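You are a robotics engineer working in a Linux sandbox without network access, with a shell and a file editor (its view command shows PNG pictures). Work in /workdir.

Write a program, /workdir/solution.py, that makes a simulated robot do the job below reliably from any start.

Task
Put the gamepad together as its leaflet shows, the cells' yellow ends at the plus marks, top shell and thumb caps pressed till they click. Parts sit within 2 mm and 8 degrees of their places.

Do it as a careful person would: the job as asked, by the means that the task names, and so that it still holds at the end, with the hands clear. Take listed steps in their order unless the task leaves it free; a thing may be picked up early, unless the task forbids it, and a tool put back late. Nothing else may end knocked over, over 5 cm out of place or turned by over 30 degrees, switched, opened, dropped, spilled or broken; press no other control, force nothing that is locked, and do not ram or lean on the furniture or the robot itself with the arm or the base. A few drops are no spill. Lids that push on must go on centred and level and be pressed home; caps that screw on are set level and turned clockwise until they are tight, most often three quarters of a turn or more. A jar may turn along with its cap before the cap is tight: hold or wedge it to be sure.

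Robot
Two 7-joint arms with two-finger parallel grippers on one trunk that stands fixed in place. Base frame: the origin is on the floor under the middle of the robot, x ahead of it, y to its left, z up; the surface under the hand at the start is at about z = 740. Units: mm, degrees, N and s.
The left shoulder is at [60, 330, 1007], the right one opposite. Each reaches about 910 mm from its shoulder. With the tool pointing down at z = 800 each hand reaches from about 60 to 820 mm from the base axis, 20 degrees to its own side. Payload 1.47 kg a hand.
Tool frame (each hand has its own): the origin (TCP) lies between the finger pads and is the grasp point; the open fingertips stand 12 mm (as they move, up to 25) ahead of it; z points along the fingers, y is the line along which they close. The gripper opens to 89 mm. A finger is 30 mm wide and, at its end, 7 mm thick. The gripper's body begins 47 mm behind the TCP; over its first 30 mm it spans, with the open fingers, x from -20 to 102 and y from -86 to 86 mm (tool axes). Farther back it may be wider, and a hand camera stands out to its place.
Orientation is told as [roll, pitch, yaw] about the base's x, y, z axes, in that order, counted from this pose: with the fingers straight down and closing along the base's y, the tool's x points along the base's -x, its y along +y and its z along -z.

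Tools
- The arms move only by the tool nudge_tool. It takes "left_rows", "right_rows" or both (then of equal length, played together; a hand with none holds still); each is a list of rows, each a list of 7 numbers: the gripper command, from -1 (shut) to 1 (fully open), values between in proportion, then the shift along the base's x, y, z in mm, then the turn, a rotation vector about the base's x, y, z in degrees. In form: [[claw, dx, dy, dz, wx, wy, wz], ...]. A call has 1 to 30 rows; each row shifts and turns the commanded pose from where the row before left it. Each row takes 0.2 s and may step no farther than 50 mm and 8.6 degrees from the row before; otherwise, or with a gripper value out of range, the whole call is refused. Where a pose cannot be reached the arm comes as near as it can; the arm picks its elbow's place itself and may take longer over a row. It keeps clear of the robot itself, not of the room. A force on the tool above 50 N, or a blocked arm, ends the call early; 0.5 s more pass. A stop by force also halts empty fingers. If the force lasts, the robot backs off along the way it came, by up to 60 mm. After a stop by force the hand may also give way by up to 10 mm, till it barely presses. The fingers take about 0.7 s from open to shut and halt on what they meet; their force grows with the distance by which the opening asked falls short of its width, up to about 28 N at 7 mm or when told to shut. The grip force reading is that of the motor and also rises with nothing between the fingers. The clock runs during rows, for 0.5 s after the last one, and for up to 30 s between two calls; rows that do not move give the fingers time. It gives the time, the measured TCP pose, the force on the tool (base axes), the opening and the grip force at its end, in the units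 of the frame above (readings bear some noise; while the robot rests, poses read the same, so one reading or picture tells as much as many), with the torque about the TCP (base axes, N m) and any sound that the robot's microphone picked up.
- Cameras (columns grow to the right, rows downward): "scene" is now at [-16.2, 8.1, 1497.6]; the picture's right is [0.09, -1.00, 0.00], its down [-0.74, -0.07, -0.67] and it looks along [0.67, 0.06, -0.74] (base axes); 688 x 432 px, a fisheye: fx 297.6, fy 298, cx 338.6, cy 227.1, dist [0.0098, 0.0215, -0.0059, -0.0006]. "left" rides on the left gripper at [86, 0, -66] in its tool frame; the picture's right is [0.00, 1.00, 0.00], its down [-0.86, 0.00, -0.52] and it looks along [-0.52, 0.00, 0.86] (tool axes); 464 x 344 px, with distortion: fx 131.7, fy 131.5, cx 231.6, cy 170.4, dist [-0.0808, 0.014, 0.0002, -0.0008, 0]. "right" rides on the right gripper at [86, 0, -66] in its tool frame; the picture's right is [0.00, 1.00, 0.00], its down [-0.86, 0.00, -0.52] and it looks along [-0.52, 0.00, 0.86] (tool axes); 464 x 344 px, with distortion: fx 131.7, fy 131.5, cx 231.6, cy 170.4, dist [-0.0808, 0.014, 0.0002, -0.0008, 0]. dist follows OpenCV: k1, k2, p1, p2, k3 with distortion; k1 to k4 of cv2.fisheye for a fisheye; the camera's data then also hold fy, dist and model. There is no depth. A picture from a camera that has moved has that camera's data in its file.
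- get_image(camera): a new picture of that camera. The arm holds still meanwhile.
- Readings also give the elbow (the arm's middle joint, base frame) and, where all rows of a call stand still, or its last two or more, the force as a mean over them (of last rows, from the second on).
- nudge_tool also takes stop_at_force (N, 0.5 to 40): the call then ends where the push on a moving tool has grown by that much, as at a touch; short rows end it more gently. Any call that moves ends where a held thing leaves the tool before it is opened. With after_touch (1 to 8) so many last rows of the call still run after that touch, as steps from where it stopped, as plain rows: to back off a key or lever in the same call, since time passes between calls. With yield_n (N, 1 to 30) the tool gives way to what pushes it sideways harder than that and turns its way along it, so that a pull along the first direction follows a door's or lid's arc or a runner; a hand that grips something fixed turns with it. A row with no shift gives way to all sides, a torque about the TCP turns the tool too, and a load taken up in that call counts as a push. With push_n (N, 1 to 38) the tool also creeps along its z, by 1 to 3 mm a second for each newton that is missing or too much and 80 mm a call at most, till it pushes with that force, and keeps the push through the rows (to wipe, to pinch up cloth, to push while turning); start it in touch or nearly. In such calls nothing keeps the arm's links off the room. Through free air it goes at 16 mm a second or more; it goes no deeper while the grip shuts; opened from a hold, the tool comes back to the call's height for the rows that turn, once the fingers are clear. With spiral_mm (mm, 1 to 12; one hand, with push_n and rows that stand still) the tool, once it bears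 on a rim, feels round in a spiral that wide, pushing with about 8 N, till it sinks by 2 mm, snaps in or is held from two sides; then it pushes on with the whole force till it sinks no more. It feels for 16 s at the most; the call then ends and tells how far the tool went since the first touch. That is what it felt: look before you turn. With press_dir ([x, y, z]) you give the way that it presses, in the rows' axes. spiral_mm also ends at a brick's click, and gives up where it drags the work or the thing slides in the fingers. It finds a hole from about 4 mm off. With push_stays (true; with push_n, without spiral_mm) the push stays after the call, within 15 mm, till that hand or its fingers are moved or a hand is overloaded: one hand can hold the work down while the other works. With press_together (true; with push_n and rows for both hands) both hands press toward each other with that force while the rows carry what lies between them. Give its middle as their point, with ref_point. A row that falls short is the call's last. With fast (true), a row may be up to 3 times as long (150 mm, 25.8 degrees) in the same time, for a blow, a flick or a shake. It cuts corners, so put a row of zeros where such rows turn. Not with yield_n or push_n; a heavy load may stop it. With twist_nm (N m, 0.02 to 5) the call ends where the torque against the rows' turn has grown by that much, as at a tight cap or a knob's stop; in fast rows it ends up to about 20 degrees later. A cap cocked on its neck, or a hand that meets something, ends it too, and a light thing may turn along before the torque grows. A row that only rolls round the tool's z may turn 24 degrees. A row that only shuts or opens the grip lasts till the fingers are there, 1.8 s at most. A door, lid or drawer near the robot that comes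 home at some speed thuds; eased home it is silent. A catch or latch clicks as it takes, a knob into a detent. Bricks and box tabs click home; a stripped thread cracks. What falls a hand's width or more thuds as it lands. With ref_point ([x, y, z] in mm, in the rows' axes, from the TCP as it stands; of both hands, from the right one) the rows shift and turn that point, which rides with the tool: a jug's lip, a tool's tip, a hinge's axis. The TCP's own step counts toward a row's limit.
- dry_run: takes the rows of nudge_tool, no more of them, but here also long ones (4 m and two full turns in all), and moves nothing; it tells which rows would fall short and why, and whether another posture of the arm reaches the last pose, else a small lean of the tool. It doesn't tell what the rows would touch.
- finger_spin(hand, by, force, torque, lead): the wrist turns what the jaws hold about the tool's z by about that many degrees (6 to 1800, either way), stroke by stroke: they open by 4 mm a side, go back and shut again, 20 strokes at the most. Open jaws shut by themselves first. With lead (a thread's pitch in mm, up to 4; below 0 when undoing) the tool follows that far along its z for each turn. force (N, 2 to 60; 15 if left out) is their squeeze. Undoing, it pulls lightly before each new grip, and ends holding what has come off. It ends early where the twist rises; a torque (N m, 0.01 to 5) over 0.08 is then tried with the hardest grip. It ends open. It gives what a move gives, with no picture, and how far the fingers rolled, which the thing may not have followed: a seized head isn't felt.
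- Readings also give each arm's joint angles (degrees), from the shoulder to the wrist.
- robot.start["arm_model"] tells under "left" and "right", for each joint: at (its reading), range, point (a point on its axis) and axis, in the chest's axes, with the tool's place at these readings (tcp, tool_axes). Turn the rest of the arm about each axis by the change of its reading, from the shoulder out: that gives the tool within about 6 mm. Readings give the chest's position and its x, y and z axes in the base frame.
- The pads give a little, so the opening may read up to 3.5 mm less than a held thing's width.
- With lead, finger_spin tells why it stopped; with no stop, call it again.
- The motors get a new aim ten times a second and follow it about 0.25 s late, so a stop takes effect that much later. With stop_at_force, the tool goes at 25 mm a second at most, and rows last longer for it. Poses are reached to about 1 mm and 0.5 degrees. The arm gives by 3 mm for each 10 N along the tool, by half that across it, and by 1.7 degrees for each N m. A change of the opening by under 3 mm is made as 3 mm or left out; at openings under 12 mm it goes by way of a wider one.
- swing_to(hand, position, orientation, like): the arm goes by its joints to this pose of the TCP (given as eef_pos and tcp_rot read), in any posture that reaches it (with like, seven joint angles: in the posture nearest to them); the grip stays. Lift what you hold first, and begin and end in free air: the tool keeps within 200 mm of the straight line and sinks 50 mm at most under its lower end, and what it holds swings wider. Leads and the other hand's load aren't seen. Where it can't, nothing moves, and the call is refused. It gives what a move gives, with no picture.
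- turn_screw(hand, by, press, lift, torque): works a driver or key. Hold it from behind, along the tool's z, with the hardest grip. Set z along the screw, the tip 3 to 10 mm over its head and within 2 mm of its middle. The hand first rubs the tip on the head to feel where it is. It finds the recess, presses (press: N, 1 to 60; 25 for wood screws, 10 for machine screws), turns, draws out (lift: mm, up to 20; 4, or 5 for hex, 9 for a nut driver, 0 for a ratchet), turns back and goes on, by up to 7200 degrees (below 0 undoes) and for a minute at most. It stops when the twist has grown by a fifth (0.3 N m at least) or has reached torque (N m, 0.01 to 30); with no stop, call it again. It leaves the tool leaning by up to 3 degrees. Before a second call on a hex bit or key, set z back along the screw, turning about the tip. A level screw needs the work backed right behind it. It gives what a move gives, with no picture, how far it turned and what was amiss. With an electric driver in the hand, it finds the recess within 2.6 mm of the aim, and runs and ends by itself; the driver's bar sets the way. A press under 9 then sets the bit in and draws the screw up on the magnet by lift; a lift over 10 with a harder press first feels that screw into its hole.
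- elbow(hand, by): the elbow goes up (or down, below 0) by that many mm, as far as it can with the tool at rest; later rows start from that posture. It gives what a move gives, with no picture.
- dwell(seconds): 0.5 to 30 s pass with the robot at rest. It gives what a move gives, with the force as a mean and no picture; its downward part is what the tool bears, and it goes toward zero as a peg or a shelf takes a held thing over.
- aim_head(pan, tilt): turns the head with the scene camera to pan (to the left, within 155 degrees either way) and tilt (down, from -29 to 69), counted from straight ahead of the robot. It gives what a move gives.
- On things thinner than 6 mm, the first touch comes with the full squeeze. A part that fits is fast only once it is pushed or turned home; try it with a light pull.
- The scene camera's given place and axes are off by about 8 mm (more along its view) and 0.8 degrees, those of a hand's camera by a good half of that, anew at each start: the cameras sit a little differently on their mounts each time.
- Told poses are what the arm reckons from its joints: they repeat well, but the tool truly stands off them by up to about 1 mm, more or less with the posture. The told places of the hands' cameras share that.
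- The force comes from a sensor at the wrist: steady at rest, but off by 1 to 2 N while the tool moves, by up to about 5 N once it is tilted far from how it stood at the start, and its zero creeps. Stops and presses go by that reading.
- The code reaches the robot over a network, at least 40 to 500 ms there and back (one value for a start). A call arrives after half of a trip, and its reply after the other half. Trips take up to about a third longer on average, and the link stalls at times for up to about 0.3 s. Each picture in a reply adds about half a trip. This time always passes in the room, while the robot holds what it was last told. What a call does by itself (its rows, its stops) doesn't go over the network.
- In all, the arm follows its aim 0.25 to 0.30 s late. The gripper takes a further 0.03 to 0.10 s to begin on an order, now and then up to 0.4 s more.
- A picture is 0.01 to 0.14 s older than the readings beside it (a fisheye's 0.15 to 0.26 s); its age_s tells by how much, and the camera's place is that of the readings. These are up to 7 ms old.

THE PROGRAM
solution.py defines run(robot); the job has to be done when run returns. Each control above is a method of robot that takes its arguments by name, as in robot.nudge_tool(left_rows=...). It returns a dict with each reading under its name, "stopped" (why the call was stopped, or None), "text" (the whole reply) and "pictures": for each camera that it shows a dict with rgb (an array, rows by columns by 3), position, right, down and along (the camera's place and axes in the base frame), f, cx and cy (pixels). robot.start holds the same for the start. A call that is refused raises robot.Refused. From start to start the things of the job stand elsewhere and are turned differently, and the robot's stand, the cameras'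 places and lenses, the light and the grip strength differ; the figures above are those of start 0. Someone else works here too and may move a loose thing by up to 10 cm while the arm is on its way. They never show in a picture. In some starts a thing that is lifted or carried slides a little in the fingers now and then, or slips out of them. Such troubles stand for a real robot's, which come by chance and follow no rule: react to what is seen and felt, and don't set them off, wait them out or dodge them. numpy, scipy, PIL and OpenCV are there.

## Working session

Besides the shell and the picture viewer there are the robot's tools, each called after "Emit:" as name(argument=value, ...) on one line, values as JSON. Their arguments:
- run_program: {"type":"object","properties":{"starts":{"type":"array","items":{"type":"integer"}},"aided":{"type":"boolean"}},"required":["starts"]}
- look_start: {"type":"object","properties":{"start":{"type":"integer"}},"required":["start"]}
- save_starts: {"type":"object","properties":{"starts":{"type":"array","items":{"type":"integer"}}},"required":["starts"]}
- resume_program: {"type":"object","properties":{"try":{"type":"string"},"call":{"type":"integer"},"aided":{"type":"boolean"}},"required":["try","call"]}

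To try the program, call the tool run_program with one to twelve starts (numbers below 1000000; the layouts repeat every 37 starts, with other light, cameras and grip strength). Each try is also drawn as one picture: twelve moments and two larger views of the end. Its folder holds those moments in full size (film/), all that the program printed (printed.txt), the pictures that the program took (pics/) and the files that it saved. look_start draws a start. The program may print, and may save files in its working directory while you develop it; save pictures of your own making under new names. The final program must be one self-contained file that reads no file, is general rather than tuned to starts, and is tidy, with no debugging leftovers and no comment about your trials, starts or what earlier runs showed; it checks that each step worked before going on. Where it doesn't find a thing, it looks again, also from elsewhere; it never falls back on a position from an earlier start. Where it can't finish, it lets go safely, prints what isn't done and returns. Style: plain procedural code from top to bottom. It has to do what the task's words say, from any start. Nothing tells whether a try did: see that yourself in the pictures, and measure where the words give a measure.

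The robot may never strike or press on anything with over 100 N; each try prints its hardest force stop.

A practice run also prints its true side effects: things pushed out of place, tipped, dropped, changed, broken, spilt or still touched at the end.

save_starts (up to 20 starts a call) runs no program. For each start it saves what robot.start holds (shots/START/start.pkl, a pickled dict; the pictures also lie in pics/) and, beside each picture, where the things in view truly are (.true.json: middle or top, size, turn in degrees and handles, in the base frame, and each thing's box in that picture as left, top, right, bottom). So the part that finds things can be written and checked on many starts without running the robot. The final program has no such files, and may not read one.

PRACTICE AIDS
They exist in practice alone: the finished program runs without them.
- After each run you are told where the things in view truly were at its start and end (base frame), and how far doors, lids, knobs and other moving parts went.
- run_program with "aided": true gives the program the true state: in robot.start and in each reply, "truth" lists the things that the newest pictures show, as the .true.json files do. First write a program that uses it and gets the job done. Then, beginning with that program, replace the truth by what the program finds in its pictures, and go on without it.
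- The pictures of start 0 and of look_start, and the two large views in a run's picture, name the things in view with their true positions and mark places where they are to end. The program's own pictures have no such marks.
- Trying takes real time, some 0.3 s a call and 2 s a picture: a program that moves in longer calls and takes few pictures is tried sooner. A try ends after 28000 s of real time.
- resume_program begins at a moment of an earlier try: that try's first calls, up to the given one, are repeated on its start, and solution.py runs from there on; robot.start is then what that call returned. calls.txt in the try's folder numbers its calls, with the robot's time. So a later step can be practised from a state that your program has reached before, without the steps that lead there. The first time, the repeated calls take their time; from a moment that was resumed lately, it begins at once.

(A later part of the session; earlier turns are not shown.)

View /tmp/cells210.png

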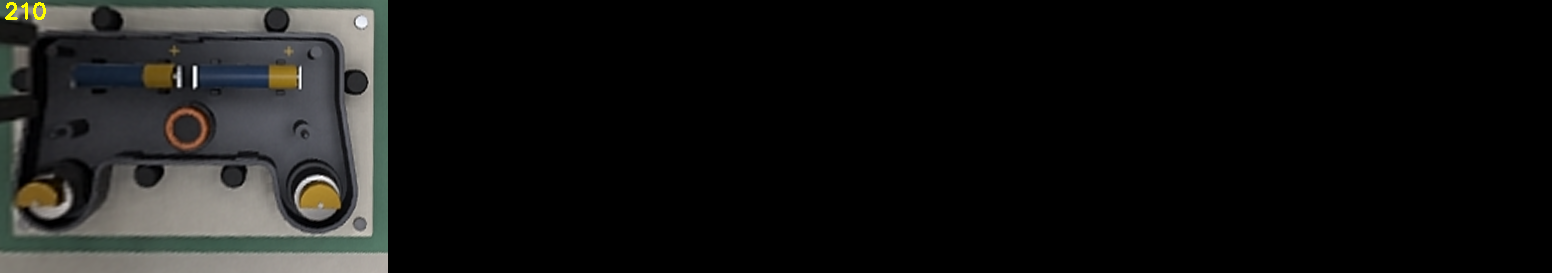

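Emit:
run_program(starts=[212,213,214,215,216,217,218,219,220,221,183,184], aided=false)

```text
start 212: the program ran to its end; ended at 758 s after 368 calls; force stops 0; side effects: none; picture: runs/043_start212/film.png
truly, at the start (base frame, mm): rumble motor middle [612.0, 132.0, 754.0], turned -110.0 degrees; battery cell middle [539.0, 131.0, 749.0], turned -110.0 degrees; rumble motor middle [594.0, 83.0, 754.0], turned -110.0 degrees; battery cell middle [502.0, 144.0, 749.0], turned -110.0 degrees; speaker middle [571.0, 119.0, 749.0], turned -110.0 degrees; gamepad board middle [709.0, 159.0, 755.0], turned -80.0 degrees; plug-in stick module middle [623.0, -233.0, 756.0], turned -88.0 degrees; plug-in stick module middle [625.0, -287.0, 756.0], turned -88.0 degrees; direction pad middle [501.0, -236.0, 754.0], turned -88.0 degrees; button pad middle [503.0, -290.0, 755.0], turned -88.0 degrees; menu key strip middle [562.0, -262.0, 754.0], turned -88.0 degrees; top shell middle [690.0, -74.0, 751.0], turned 131.0 degrees; red thumb cap middle [687.0, -232.0, 751.0], turned -88.0 degrees; red thumb cap middle [689.0, -284.0, 751.0], turned -88.0 degrees; inner parts tray middle [551.0, 127.0, 744.0], turned -110.0 degrees; lower shell middle [530.0, -70.0, 758.0], turned -90.0 degrees
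truly, at the end (base frame, mm): rumble motor middle [504.0, -11.0, 761.0], turned -90.0 degrees; rumble motor middle [505.0, -126.0, 761.0], turned -92.0 degrees; gamepad board middle [547.0, -69.0, 766.0], turned -90.0 degrees; top shell middle [531.0, -69.0, 771.0], turned -90.0 degrees; green plug middle [491.0, -375.0, 746.0], turned -180.0 degrees; yellow plug middle [534.0, -375.0, 746.0], turned -180.0 degrees; red plug middle [577.0, -375.0, 746.0], turned -180.0 degrees; keys tray middle [596.0, -261.0, 744.0], turned -88.0 degrees; blue plug middle [620.0, -375.0, 746.0], turned -180.0 degrees; inner parts tray middle [551.0, 127.0, 744.0], turned -110.0 degrees; lower shell middle [531.0, -69.0, 758.0], turned -90.0 degrees; stick jig middle [738.0, -482.0, 785.0], turned -90.0 degrees; board rest middle [708.0, 159.0, 746.0], turned -80.0 degrees
The gamepad is together.

start 213: the program ran to its end; ended at 695 s after 360 calls; force stops 0; side effects: none; picture: runs/043_start213/film.png
truly, at the start (base frame, mm): rumble motor middle [657.0, 160.0, 754.0], turned -92.0 degrees; battery cell middle [588.0, 136.0, 749.0], turned -92.0 degrees; rumble motor middle [655.0, 108.0, 754.0], turned -92.0 degrees; battery cell middle [548.0, 137.0, 749.0], turned -92.0 degrees; speaker middle [622.0, 135.0, 749.0], turned -92.0 degrees; gamepad board middle [758.0, 109.0, 755.0], turned -94.0 degrees; plug-in stick module middle [678.0, -219.0, 756.0], turned -88.0 degrees; plug-in stick module middle [681.0, -273.0, 756.0], turned -88.0 degrees; direction pad middle [557.0, -224.0, 754.0], turned -88.0 degrees; button pad middle [559.0, -278.0, 755.0], turned -88.0 degrees; menu key strip middle [618.0, -249.0, 754.0], turned -88.0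 degrees; top shell middle [729.0, -67.0, 751.0], turned -106.0 degrees; red thumb cap middle [742.0, -217.0, 751.0], turned -88.0 degrees; red thumb cap middle [745.0, -269.0, 751.0], turned -88.0 degrees; green plug middle [541.0, -375.0, 746.0], turned -180.0 degrees; yellow plug middle [584.0, -375.0, 746.0], turned -180.0 degrees
truly, at the end (base frame, mm): rumble motor middle [554.0, -127.0, 761.0], turned -89.0 degrees; rumble motor middle [554.0, -12.0, 761.0], turned -89.0 degrees; gamepad board middle [597.0, -69.0, 766.0], turned -90.0 degrees; top shell middle [581.0, -69.0, 771.0], turned -90.0 degrees; green plug middle [541.0, -375.0, 746.0], turned -180.0 degrees; yellow plug middle [584.0, -375.0, 746.0], turned -180.0 degrees; red plug middle [627.0, -375.0, 746.0], turned -180.0 degrees; keys tray middle [652.0, -247.0, 744.0], turned -87.0 degrees; blue plug middle [670.0, -375.0, 746.0], turned -180.0 degrees; inner parts tray middle [600.0, 135.0, 744.0], turned -92.0 degrees; lower shell middle [581.0, -69.0, 758.0], turned -90.0 degrees; stick jig middle [788.0, -482.0, 785.0], turned -90.0 degrees; board rest middle [757.0, 110.0, 746.0], turned -94.0 degrees
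The gamepad is together.

start 214: the program ran to its end; ended at 702 s after 382 calls; force stops 0; side effects: none; picture: runs/043_start214/film.png
truly, at the start (base frame, mm): rumble motor middle [587.0, 155.0, 754.0], turned -100.0 degrees; battery cell middle [516.0, 140.0, 749.0], turned -100.0 degrees; rumble motor middle [578.0, 103.0, 754.0], turned -100.0 degrees; battery cell middle [476.0, 147.0, 749.0], turned -100.0 degrees; speaker middle [549.0, 135.0, 749.0], turned -100.0 degrees; gamepad board middle [716.0, 144.0, 755.0], turned -91.0 degrees; plug-in stick module middle [641.0, -238.0, 756.0], turned -87.0 degrees; plug-in stick module middle [644.0, -292.0, 756.0], turned -87.0 degrees; direction pad middle [519.0, -245.0, 754.0], turned -87.0 degrees; button pad middle [522.0, -299.0, 755.0], turned -87.0 degrees; menu key strip middle [581.0, -268.0, 754.0], turned -87.0 degrees; top shell middle [687.0, -60.0, 751.0], turned 0.0 degrees; red thumb cap middle [705.0, -235.0, 751.0], turned -87.0 degrees; red thumb cap middle [708.0, -287.0, 751.0], turned -87.0 degrees; inner parts tray middle [528.0, 138.0, 744.0], turned -100.0 degrees; lower shell middle [530.0, -70.0, 758.0], turned -90.0 degrees
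truly, at the end (base frame, mm): rumble motor middle [504.0, -12.0, 761.0], turned -85.0 degrees; rumble motor middle [505.0, -126.0, 761.0], turned -87.0 degrees; gamepad board middle [547.0, -69.0, 766.0], turned -90.0 degrees; top shell middle [531.0, -69.0, 771.0], turned -90.0 degrees; green plug middle [491.0, -375.0, 746.0], turned -180.0 degrees; yellow plug middle [534.0, -375.0, 746.0], turned -180.0 degrees; red plug middle [577.0, -375.0, 746.0], turned -180.0 degrees; blue plug middle [620.0, -375.0, 746.0], turned -180.0 degrees; keys tray middle [615.0, -266.0, 744.0], turned -87.0 degrees; inner parts tray middle [527.0, 139.0, 744.0], turned -100.0 degrees; lower shell middle [531.0, -69.0, 758.0], turned -90.0 degrees; stick jig middle [738.0, -482.0, 785.0], turned -90.0 degrees; board rest middle [715.0, 145.0, 746.0], turned -91.0 degrees
The gamepad is together.

start 215: the program ran to its end; ended at 816 s after 372 calls; force stops 0; side effects: none; picture: runs/043_start215/film.png
truly, at the start (base frame, mm): rumble motor middle [638.0, 319.0, 754.0], turned -95.0 degrees; battery cell middle [568.0, 299.0, 749.0], turned -95.0 degrees; rumble motor middle [634.0, 267.0, 754.0], turned -95.0 degrees; battery cell middle [528.0, 303.0, 749.0], turned -95.0 degrees; speaker middle [602.0, 296.0, 749.0], turned -95.0 degrees; gamepad board middle [723.0, 232.0, 755.0], turned -93.0 degrees; plug-in stick module middle [660.0, -86.0, 756.0], turned -94.0 degrees; plug-in stick module middle [656.0, -140.0, 756.0], turned -94.0 degrees; direction pad middle [538.0, -77.0, 754.0], turned -94.0 degrees; button pad middle [534.0, -131.0, 755.0], turned -94.0 degrees; menu key strip middle [596.0, -108.0, 754.0], turned -94.0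 degrees; top shell middle [686.0, 54.0, 751.0], turned -157.0 degrees; red thumb cap middle [724.0, -92.0, 751.0], turned -94.0 degrees; red thumb cap middle [720.0, -144.0, 751.0], turned -94.0 degrees; green plug middle [491.0, -225.0, 746.0], turned -180.0 degrees; yellow plug middle [534.0, -225.0, 746.0], turned -180.0 degrees
truly, at the end (base frame, mm): gamepad board middle [547.0, 80.0, 766.0], turned -90.0 degrees; plug-in stick module middle [536.0, 62.0, 776.0], turned -90.0 degrees; plug-in stick module middle [536.0, 100.0, 776.0], turned -90.0 degrees; direction pad middle [555.0, 129.0, 775.0], turned -90.0 degrees; button pad middle [555.0, 31.0, 775.0], turned -90.0 degrees; menu key strip middle [563.0, 80.0, 774.0], turned -90.0 degrees; top shell middle [531.0, 80.0, 771.0], turned -90.0 degrees; red thumb cap middle [536.0, 63.0, 788.0], turned -95.0 degrees; red thumb cap middle [536.0, 101.0, 788.0], turned -97.0 degrees; green plug middle [491.0, -225.0, 746.0], turned -180.0 degrees; yellow plug middle [534.0, -225.0, 746.0], turned -180.0 degrees; inner parts tray middle [580.0, 298.0, 744.0], turned -95.0 degrees; red plug middle [577.0, -225.0, 746.0], turned -180.0 degrees; blue plug middle [620.0, -225.0, 746.0], turned -180.0 degrees; lower shell middle [531.0, 80.0, 758.0], turned -90.0 degrees; stick jig middle [738.0, -332.0, 785.0], turned -90.0 degrees
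The gamepad is together.

start 216: the program ran to its end; ended at 782 s after 356 calls; force stops 0; side effects: none; picture: runs/043_start216/film.png
truly, at the start (base frame, mm): rumble motor middle [655.0, 228.0, 754.0], turned -97.0 degrees; battery cell middle [584.0, 210.0, 749.0], turned -97.0 degrees; rumble motor middle [648.0, 176.0, 754.0], turned -97.0 degrees; battery cell middle [544.0, 215.0, 749.0], turned -97.0 degrees; speaker middle [618.0, 206.0, 749.0], turned -97.0 degrees; gamepad board middle [753.0, 237.0, 755.0], turned -79.0 degrees; plug-in stick module middle [673.0, -136.0, 756.0], turned -99.0 degrees; plug-in stick module middle [664.0, -189.0, 756.0], turned -99.0 degrees; direction pad middle [552.0, -118.0, 754.0], turned -99.0 degrees; button pad middle [544.0, -171.0, 755.0], turned -99.0 degrees; menu key strip middle [607.0, -153.0, 754.0], turned -99.0 degrees; top shell middle [720.0, 25.0, 751.0], turned -115.0 degrees; red thumb cap middle [736.0, -146.0, 751.0], turned -99.0 degrees; red thumb cap middle [728.0, -198.0, 751.0], turned -99.0 degrees; inner parts tray middle [596.0, 209.0, 744.0], turned -97.0 degrees; green plug middle [541.0, -275.0, 746.0], turned -180.0 degrees
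truly, at the end (base frame, mm): gamepad board middle [597.0, 30.0, 766.0], turned -90.0 degrees; plug-in stick module middle [586.0, 50.0, 776.0], turned -90.0 degrees; plug-in stick module middle [586.0, 12.0, 776.0], turned -90.0 degrees; direction pad middle [605.0, 79.0, 775.0], turned -90.0 degrees; button pad middle [605.0, -19.0, 775.0], turned -91.0 degrees; menu key strip middle [613.0, 31.0, 774.0], turned -90.0 degrees; top shell middle [581.0, 30.0, 771.0], turned -90.0 degrees; green plug middle [541.0, -275.0, 746.0], turned -180.0 degrees; yellow plug middle [584.0, -275.0, 746.0], turned -180.0 degrees; red plug middle [627.0, -275.0, 746.0], turned -180.0 degrees; inner parts tray middle [596.0, 209.0, 744.0], turned -97.0 degrees; blue plug middle [670.0, -275.0, 746.0], turned -180.0 degrees; keys tray middle [641.0, -159.0, 744.0], turned -99.0 degrees; board rest middle [752.0, 237.0, 746.0], turned -79.0 degrees; lower shell middle [581.0, 30.0, 758.0], turned -90.0 degrees; stick jig middle [788.0, -382.0, 785.0], turned -90.0 degrees
The gamepad is together.

start 217: the program ran to its end; ended at 786 s after 418 calls; force stops 0; side effects: none; picture: runs/043_start217/film.png
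truly, at the start (base frame, mm): rumble motor middle [608.0, 121.0, 754.0], turned -97.0 degrees; battery cell middle [538.0, 103.0, 749.0], turned -97.0 degrees; rumble motor middle [603.0, 69.0, 754.0], turned -97.0 degrees; battery cell middle [498.0, 107.0, 749.0], turned -97.0 degrees; speaker middle [572.0, 99.0, 749.0], turned -97.0 degrees; gamepad board middle [703.0, 170.0, 755.0], turned -101.0 degrees; plug-in stick module middle [625.0, -232.0, 756.0], turned -83.0 degrees; plug-in stick module middle [632.0, -285.0, 756.0], turned -83.0 degrees; direction pad middle [504.0, -247.0, 754.0], turned -83.0 degrees; button pad middle [511.0, -301.0, 755.0], turned -83.0 degrees; menu key strip middle [567.0, -266.0, 754.0], turned -83.0 degrees; top shell middle [706.0, -82.0, 751.0], turned -90.0 degrees; red thumb cap middle [689.0, -225.0, 751.0], turned -83.0 degrees; red thumb cap middle [695.0, -276.0, 751.0], turned -83.0 degrees; keys tray middle [601.0, -262.0, 744.0], turned -83.0 degrees; red plug middle [577.0, -375.0, 746.0], turned -180.0 degrees
truly, at the end (base frame, mm): rumble motor middle [505.0, -12.0, 761.0], turned -89.0 degrees; gamepad board middle [547.0, -70.0, 766.0], turned -90.0 degrees; top shell middle [531.0, -69.0, 771.0], turned -90.0 degrees; green plug middle [491.0, -375.0, 746.0], turned -180.0 degrees; yellow plug middle [534.0, -375.0, 746.0], turned -180.0 degrees; red plug middle [577.0, -375.0, 746.0], turned -180.0 degrees; keys tray middle [601.0, -262.0, 744.0], turned -83.0 degrees; blue plug middle [620.0, -375.0, 746.0], turned -180.0 degrees; inner parts tray middle [550.0, 101.0, 744.0], turned -97.0 degrees; lower shell middle [531.0, -69.0, 758.0], turned -90.0 degrees; board rest middle [703.0, 170.0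, 746.0], turned -101.0 degrees; stick jig middle [738.0, -482.0, 785.0], turned -90.0 degrees
The gamepad is together.

start 218: the program ran to its end; ended at 687 s after 350 calls; force stops 1, the hardest at 50 N; side effects: none; picture: runs/043_start218/film.png
truly, at the start (base frame, mm): rumble motor middle [633.0, 221.0, 754.0], turned -78.0 degrees; battery cell middle [571.0, 181.0, 749.0], turned -78.0 degrees; rumble motor middle [643.0, 170.0, 754.0], turned -78.0 degrees; battery cell middle [532.0, 173.0, 749.0], turned -78.0 degrees; speaker middle [605.0, 188.0, 749.0], turned -78.0 degrees; gamepad board middle [753.0, 168.0, 755.0], turned -60.0 degrees; plug-in stick module middle [720.0, -194.0, 756.0], turned -92.0 degrees; plug-in stick module middle [719.0, -248.0, 756.0], turned -92.0 degrees; direction pad middle [598.0, -190.0, 754.0], turned -92.0 degrees; button pad middle [597.0, -244.0, 755.0], turned -92.0 degrees; menu key strip middle [658.0, -219.0, 754.0], turned -92.0 degrees; top shell middle [739.0, -43.0, 751.0], turned 173.0 degrees; red thumb cap middle [784.0, -197.0, 751.0], turned -92.0 degrees; red thumb cap middle [783.0, -249.0, 751.0], turned -92.0 degrees; inner parts tray middle [583.0, 183.0, 744.0], turned -78.0 degrees; lower shell middle [580.0, -20.0, 758.0], turned -90.0 degrees
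truly, at the end (base frame, mm): rumble motor middle [554.0, 38.0, 761.0], turned -92.0 degrees; rumble motor middle [555.0, -77.0, 761.0], turned -91.0 degrees; gamepad board middle [597.0, -19.0, 766.0], turned -90.0 degrees; top shell middle [581.0, -19.0, 771.0], turned -90.0 degrees; green plug middle [541.0, -325.0, 746.0], turned -180.0 degrees; yellow plug middle [584.0, -325.0, 746.0], turned -180.0 degrees; red plug middle [627.0, -325.0, 746.0], turned -180.0 degrees; inner parts tray middle [583.0, 183.0, 744.0], turned -78.0 degrees; blue plug middle [670.0, -325.0, 746.0], turned -180.0 degrees; keys tray middle [692.0, -220.0, 744.0], turned -92.0 degrees; lower shell middle [581.0, -19.0, 758.0], turned -90.0 degrees; stick jig middle [788.0, -432.0, 785.0], turned -90.0 degrees; board rest middle [752.0, 168.0, 746.0], turned -60.0 degrees
The gamepad is together.

start 219: the program ran to its end; ended at 686 s after 382 calls; force stops 0; side effects: none; picture: runs/043_start219/film.png
truly, at the start (base frame, mm): rumble motor middle [647.0, 302.0, 754.0], turned -83.0 degrees; battery cell middle [582.0, 268.0, 749.0], turned -83.0 degrees; rumble motor middle [653.0, 250.0, 754.0], turned -83.0 degrees; battery cell middle [543.0, 264.0, 749.0], turned -83.0 degrees; speaker middle [616.0, 272.0, 749.0], turned -83.0 degrees; gamepad board middle [749.0, 187.0, 755.0], turned -99.0 degrees; plug-in stick module middle [660.0, -91.0, 756.0], turned -94.0 degrees; plug-in stick module middle [657.0, -145.0, 756.0], turned -94.0 degrees; direction pad middle [539.0, -82.0, 754.0], turned -94.0 degrees; button pad middle [535.0, -136.0, 755.0], turned -94.0 degrees; menu key strip middle [597.0, -113.0, 754.0], turned -94.0 degrees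; top shell middle [740.0, 37.0, 751.0], turned 171.0 degrees; green plug middle [541.0, -225.0, 746.0], turned -180.0 degrees; yellow plug middle [584.0, -225.0, 746.0], turned -180.0 degrees; keys tray middle [631.0, -116.0, 744.0], turned -94.0 degrees; red plug middle [627.0, -225.0, 746.0], turned -180.0 degrees
truly, at the end (base frame, mm): gamepad board middle [597.0, 80.0, 766.0], turned -90.0 degrees; plug-in stick module middle [586.0, 100.0, 776.0], turned -90.0 degrees; plug-in stick module middle [586.0, 62.0, 776.0], turned -90.0 degrees; direction pad middle [605.0, 129.0, 775.0], turned -90.0 degrees; button pad middle [605.0, 31.0, 775.0], turned -90.0 degrees; menu key strip middle [613.0, 80.0, 774.0], turned -90.0 degrees; top shell middle [581.0, 80.0, 771.0], turned -90.0 degrees; red thumb cap middle [586.0, 63.0, 788.0], turned -94.0 degrees; red thumb cap middle [586.0, 101.0, 788.0], turned -93.0 degrees; green plug middle [541.0, -225.0, 746.0], turned -180.0 degrees; inner parts tray middle [594.0, 270.0, 744.0], turned -83.0 degrees; yellow plug middle [584.0, -225.0, 746.0], turned -180.0 degrees; red plug middle [627.0, -225.0, 746.0], turned -180.0 degrees; blue plug middle [670.0, -225.0, 746.0], turned -180.0 degrees; lower shell middle [581.0, 80.0, 758.0], turned -90.0 degrees; keys tray middle [631.0, -116.0, 744.0], turned -94.0 degrees
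The gamepad is together.

start 220: the program ran to its end; ended at 749 s after 367 calls; force stops 0; side effects: none; picture: runs/043_start220/film.png
truly, at the start (base frame, mm): rumble motor middle [640.0, 136.0, 754.0], turned -106.0 degrees; battery cell middle [567.0, 129.0, 749.0], turned -106.0 degrees; rumble motor middle [626.0, 85.0, 754.0], turned -106.0 degrees; battery cell middle [529.0, 140.0, 749.0], turned -106.0 degrees; speaker middle [600.0, 120.0, 749.0], turned -106.0 degrees; gamepad board middle [745.0, 130.0, 755.0], turned -111.0 degrees; plug-in stick module middle [657.0, -223.0, 756.0], turned -91.0 degrees; plug-in stick module middle [655.0, -277.0, 756.0], turned -91.0 degrees; direction pad middle [535.0, -220.0, 754.0], turned -91.0 degrees; button pad middle [533.0, -274.0, 755.0], turned -91.0 degrees; menu key strip middle [594.0, -248.0, 754.0], turned -91.0 degrees; top shell middle [716.0, -66.0, 751.0], turned -99.0 degrees; green plug middle [541.0, -375.0, 746.0], turned -180.0 degrees; yellow plug middle [584.0, -375.0, 746.0], turned -180.0 degrees; inner parts tray middle [579.0, 126.0, 744.0], turned -106.0 degrees; keys tray middle [628.0, -249.0, 744.0], turned -91.0 degrees
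truly, at the end (base frame, mm): rumble motor middle [554.0, -12.0, 761.0], turned -91.0 degrees; rumble motor middle [555.0, -126.0, 761.0], turned -90.0 degrees; gamepad board middle [597.0, -70.0, 766.0], turned -90.0 degrees; top shell middle [581.0, -69.0, 771.0], turned -90.0 degrees; green plug middle [541.0, -375.0, 746.0], turned -180.0 degrees; yellow plug middle [584.0, -375.0, 746.0], turned -180.0 degrees; red plug middle [627.0, -375.0, 746.0], turned -180.0 degrees; keys tray middle [628.0, -249.0, 744.0], turned -91.0 degrees; blue plug middle [670.0, -375.0, 746.0], turned -180.0 degrees; inner parts tray middle [579.0, 126.0, 744.0], turned -106.0 degrees; lower shell middle [581.0, -69.0, 758.0], turned -90.0 degrees; stick jig middle [788.0, -482.0, 785.0], turned -90.0 degrees; board rest middle [744.0, 130.0, 746.0], turned -111.0 degrees
The gamepad is together.

start 221: the program ran to its end; ended at 723 s after 380 calls; force stops 0; side effects: none; picture: runs/043_start221/film.png
truly, at the start (base frame, mm): rumble motor middle [637.0, 226.0, 754.0], turned -111.0 degrees; battery cell middle [564.0, 226.0, 749.0], turned -111.0 degrees; rumble motor middle [619.0, 177.0, 754.0], turned -111.0 degrees; battery cell middle [527.0, 240.0, 749.0], turned -111.0 degrees; speaker middle [596.0, 214.0, 749.0], turned -111.0 degrees; gamepad board middle [727.0, 244.0, 755.0], turned -83.0 degrees; plug-in stick module middle [683.0, -141.0, 756.0], turned -94.0 degrees; plug-in stick module middle [680.0, -194.0, 756.0], turned -94.0 degrees; direction pad middle [561.0, -132.0, 754.0], turned -94.0 degrees; button pad middle [558.0, -186.0, 755.0], turned -94.0 degrees; menu key strip middle [619.0, -163.0, 754.0], turned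 -94.0 degrees; top shell middle [721.0, 13.0, 751.0], turned -61.0 degrees; red thumb cap middle [743.0, -198.0, 751.0], turned -94.0 degrees; green plug middle [541.0, -275.0, 746.0], turned -180.0 degrees; inner parts tray middle [576.0, 222.0, 744.0], turned -111.0 degrees; yellow plug middle [584.0, -275.0, 746.0], turned -180.0 degrees
truly, at the end (base frame, mm): gamepad board middle [597.0, 30.0, 766.0], turned -90.0 degrees; plug-in stick module middle [586.0, 50.0, 776.0], turned -90.0 degrees; plug-in stick module middle [586.0, 12.0, 776.0], turned -90.0 degrees; direction pad middle [605.0, 79.0, 775.0], turned -90.0 degrees; button pad middle [605.0, -19.0, 775.0], turned -90.0 degrees; menu key strip middle [613.0, 30.0, 774.0], turned -91.0 degrees; top shell middle [581.0, 30.0, 771.0], turned -90.0 degrees; red thumb cap middle [586.0, 51.0, 788.0], turned -93.0 degrees; red thumb cap middle [586.0, 13.0, 788.0], turned -94.0 degrees; green plug middle [541.0, -275.0, 746.0], turned -180.0 degrees; yellow plug middle [584.0, -275.0, 746.0], turned -180.0 degrees; inner parts tray middle [576.0, 222.0, 744.0], turned -111.0 degrees; red plug middle [627.0, -275.0, 746.0], turned -180.0 degrees; blue plug middle [670.0, -275.0, 746.0], turned -180.0 degrees; keys tray middle [653.0, -166.0, 744.0], turned -94.0 degrees; board rest middle [727.0, 244.0, 746.0], turned -83.0 degrees
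The gamepad is together.

start 183: the program ran to its end; ended at 763 s after 405 calls; force stops 0; side effects: none; picture: runs/043_start183/film.png
truly, at the start (base frame, mm): rumble motor middle [640.0, 136.0, 754.0], turned -106.0 degrees; battery cell middle [567.0, 129.0, 749.0], turned -106.0 degrees; rumble motor middle [626.0, 85.0, 754.0], turned -106.0 degrees; battery cell middle [529.0, 140.0, 749.0], turned -106.0 degrees; speaker middle [600.0, 120.0, 749.0], turned -106.0 degrees; gamepad board middle [745.0, 130.0, 755.0], turned -111.0 degrees; plug-in stick module middle [657.0, -223.0, 756.0], turned -91.0 degrees; plug-in stick module middle [655.0, -277.0, 756.0], turned -91.0 degrees; direction pad middle [535.0, -220.0, 754.0], turned -91.0 degrees; button pad middle [533.0, -274.0, 755.0], turned -91.0 degrees; menu key strip middle [594.0, -248.0, 754.0], turned -91.0 degrees; top shell middle [716.0, -66.0, 751.0], turned -99.0 degrees; red thumb cap middle [721.0, -226.0, 751.0], turned -91.0 degrees; red thumb cap middle [719.0, -278.0, 751.0], turned -91.0 degrees; inner parts tray middle [579.0, 126.0, 744.0], turned -106.0 degrees; lower shell middle [580.0, -70.0, 758.0], turned -90.0 degrees
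truly, at the end (base frame, mm): rumble motor middle [555.0, -12.0, 761.0], turned -88.0 degrees; rumble motor middle [555.0, -127.0, 761.0], turned -89.0 degrees; gamepad board middle [597.0, -70.0, 766.0], turned -90.0 degrees; top shell middle [581.0, -70.0, 771.0], turned -90.0 degrees; green plug middle [541.0, -375.0, 746.0], turned -180.0 degrees; yellow plug middle [584.0, -375.0, 746.0], turned -180.0 degrees; red plug middle [627.0, -375.0, 746.0], turned -180.0 degrees; keys tray middle [628.0, -249.0, 744.0], turned -91.0 degrees; blue plug middle [670.0, -375.0, 746.0], turned -180.0 degrees; inner parts tray middle [579.0, 126.0, 744.0], turned -106.0 degrees; lower shell middle [581.0, -70.0, 758.0], turned -90.0 degrees; stick jig middle [788.0, -482.0, 785.0], turned -90.0 degrees; board rest middle [744.0, 130.0, 746.0], turned -111.0 degrees
The gamepad is together.

start 184: the program ran to its end; ended at 724 s after 362 calls; force stops 0; side effects: none; picture: runs/043_start184/film.png
truly, at the start (base frame, mm): rumble motor middle [637.0, 226.0, 754.0], turned -111.0 degrees; battery cell middle [564.0, 226.0, 749.0], turned -111.0 degrees; rumble motor middle [619.0, 177.0, 754.0], turned -111.0 degrees; battery cell middle [527.0, 240.0, 749.0], turned -111.0 degrees; speaker middle [596.0, 214.0, 749.0], turned -111.0 degrees; gamepad board middle [727.0, 244.0, 755.0], turned -83.0 degrees; plug-in stick module middle [683.0, -141.0, 756.0], turned -94.0 degrees; plug-in stick module middle [680.0, -194.0, 756.0], turned -94.0 degrees; direction pad middle [561.0, -132.0, 754.0], turned -94.0 degrees; button pad middle [558.0, -186.0, 755.0], turned -94.0 degrees; menu key strip middle [619.0, -163.0, 754.0], turned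 -94.0 degrees; top shell middle [721.0, 13.0, 751.0], turned -61.0 degrees; red thumb cap middle [747.0, -146.0, 751.0], turned -94.0 degrees; red thumb cap middle [743.0, -198.0, 751.0], turned -94.0 degrees; inner parts tray middle [576.0, 222.0, 744.0], turned -111.0 degrees; lower shell middle [580.0, 30.0, 758.0], turned -90.0 degrees
truly, at the end (base frame, mm): gamepad board middle [597.0, 29.0, 766.0], turned -90.0 degrees; plug-in stick module middle [586.0, 11.0, 776.0], turned -90.0 degrees; plug-in stick module middle [586.0, 49.0, 776.0], turned -90.0 degrees; direction pad middle [605.0, 78.0, 775.0], turned -90.0 degrees; button pad middle [605.0, -19.0, 775.0], turned -90.0 degrees; menu key strip middle [613.0, 29.0, 774.0], turned -90.0 degrees; top shell middle [581.0, 30.0, 771.0], turned -90.0 degrees; red thumb cap middle [586.0, 12.0, 788.0], turned -94.0 degrees; red thumb cap middle [586.0, 50.0, 788.0], turned -95.0 degrees; green plug middle [541.0, -275.0, 746.0], turned -180.0 degrees; yellow plug middle [584.0, -275.0, 746.0], turned -180.0 degrees; inner parts tray middle [576.0, 222.0, 744.0], turned -111.0 degrees; red plug middle [627.0, -275.0, 746.0], turned -180.0 degrees; blue plug middle [670.0, -275.0, 746.0], turned -180.0 degrees; keys tray middle [653.0, -166.0, 744.0], turned -94.0 degrees; board rest middle [727.0, 244.0, 746.0], turned -83.0 degrees
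The gamepad is together.
```

```bash
cd /workdir && export OMP_NUM_THREADS=1 && cmp solution.py runs/043_start218/solution.py && echo same; rm -f /tmp/ver?.png; python3 dev/ver.py 043 /tmp/ver.png; python3 dev/ver2.py 043 /tmp/cells.png | cut -c1-120; ls /tmp/ver?.png; head -5 runs/043_start218/calls.txt; grep -n -i "stop\|force" runs/043_start218/calls.txt | head -20
```

```text
same
183 (np.float64(0.06253487723214285), '/workdir/runs/043_start183/pics/181_left.png', array([580.5, -69.5]))
184 (np.float64(0.004439373405612245), '/workdir/runs/043_start184/pics/192_left.png', array([580.5,  30.5]))
212 (np.float64(0.01913265306122449), '/workdir/runs/043_start212/pics/185_left.png', array([530.5, -69.5]))
213 (np.float64(0.05401985012755102), '/workdir/runs/043_start213/pics/181_left.png', array([580.5, -69.5]))
214 (np.float64(0.04434390943877551), '/workdir/runs/043_start214/pics/191_left.png', array([530.5, -69.5]))
215 (np.float64(0.03270986128826531), '/workdir/runs/043_start215/pics/180_left.png', array([530.5,  80.5]))
216 (np.float64(0.09134347098214286), '/workdir/runs/043_start216/pics/187_left.png', array([580.5,  30.5]))
217 (np.float64(0.10289281728316328), '/workdir/runs/043_start217/pics/214_left.png', array([530.5, -69.5]))
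218 (np.float64(0.06234554368622449), '/workdir/runs/043_start218/pics/179_left.png', array([580.5, -19.5]))
219 (np.float64(0.10009765625), '/workdir/runs/043_start219/pics/189_left.png', array([580.5,  80.5]))
220 (np.float64(4.982461734693877e-06), '/workdir/runs/043_start220/pics/183_left.png', array([580.5, -19.5]))
221 (np.float64(0.027901785714285716), '/workdir/runs/043_start221/pics/213_left.png', array([580.5,  30.5]))
/tmp/ver0.png
/tmp/ver1.png
/tmp/ver2.png
1 1.2 s nudge_tool
2 3.9 s swing_to
3 5.0 s nudge_tool
4 7.3 s swing_to
5 9.6 s nudge_tool
```

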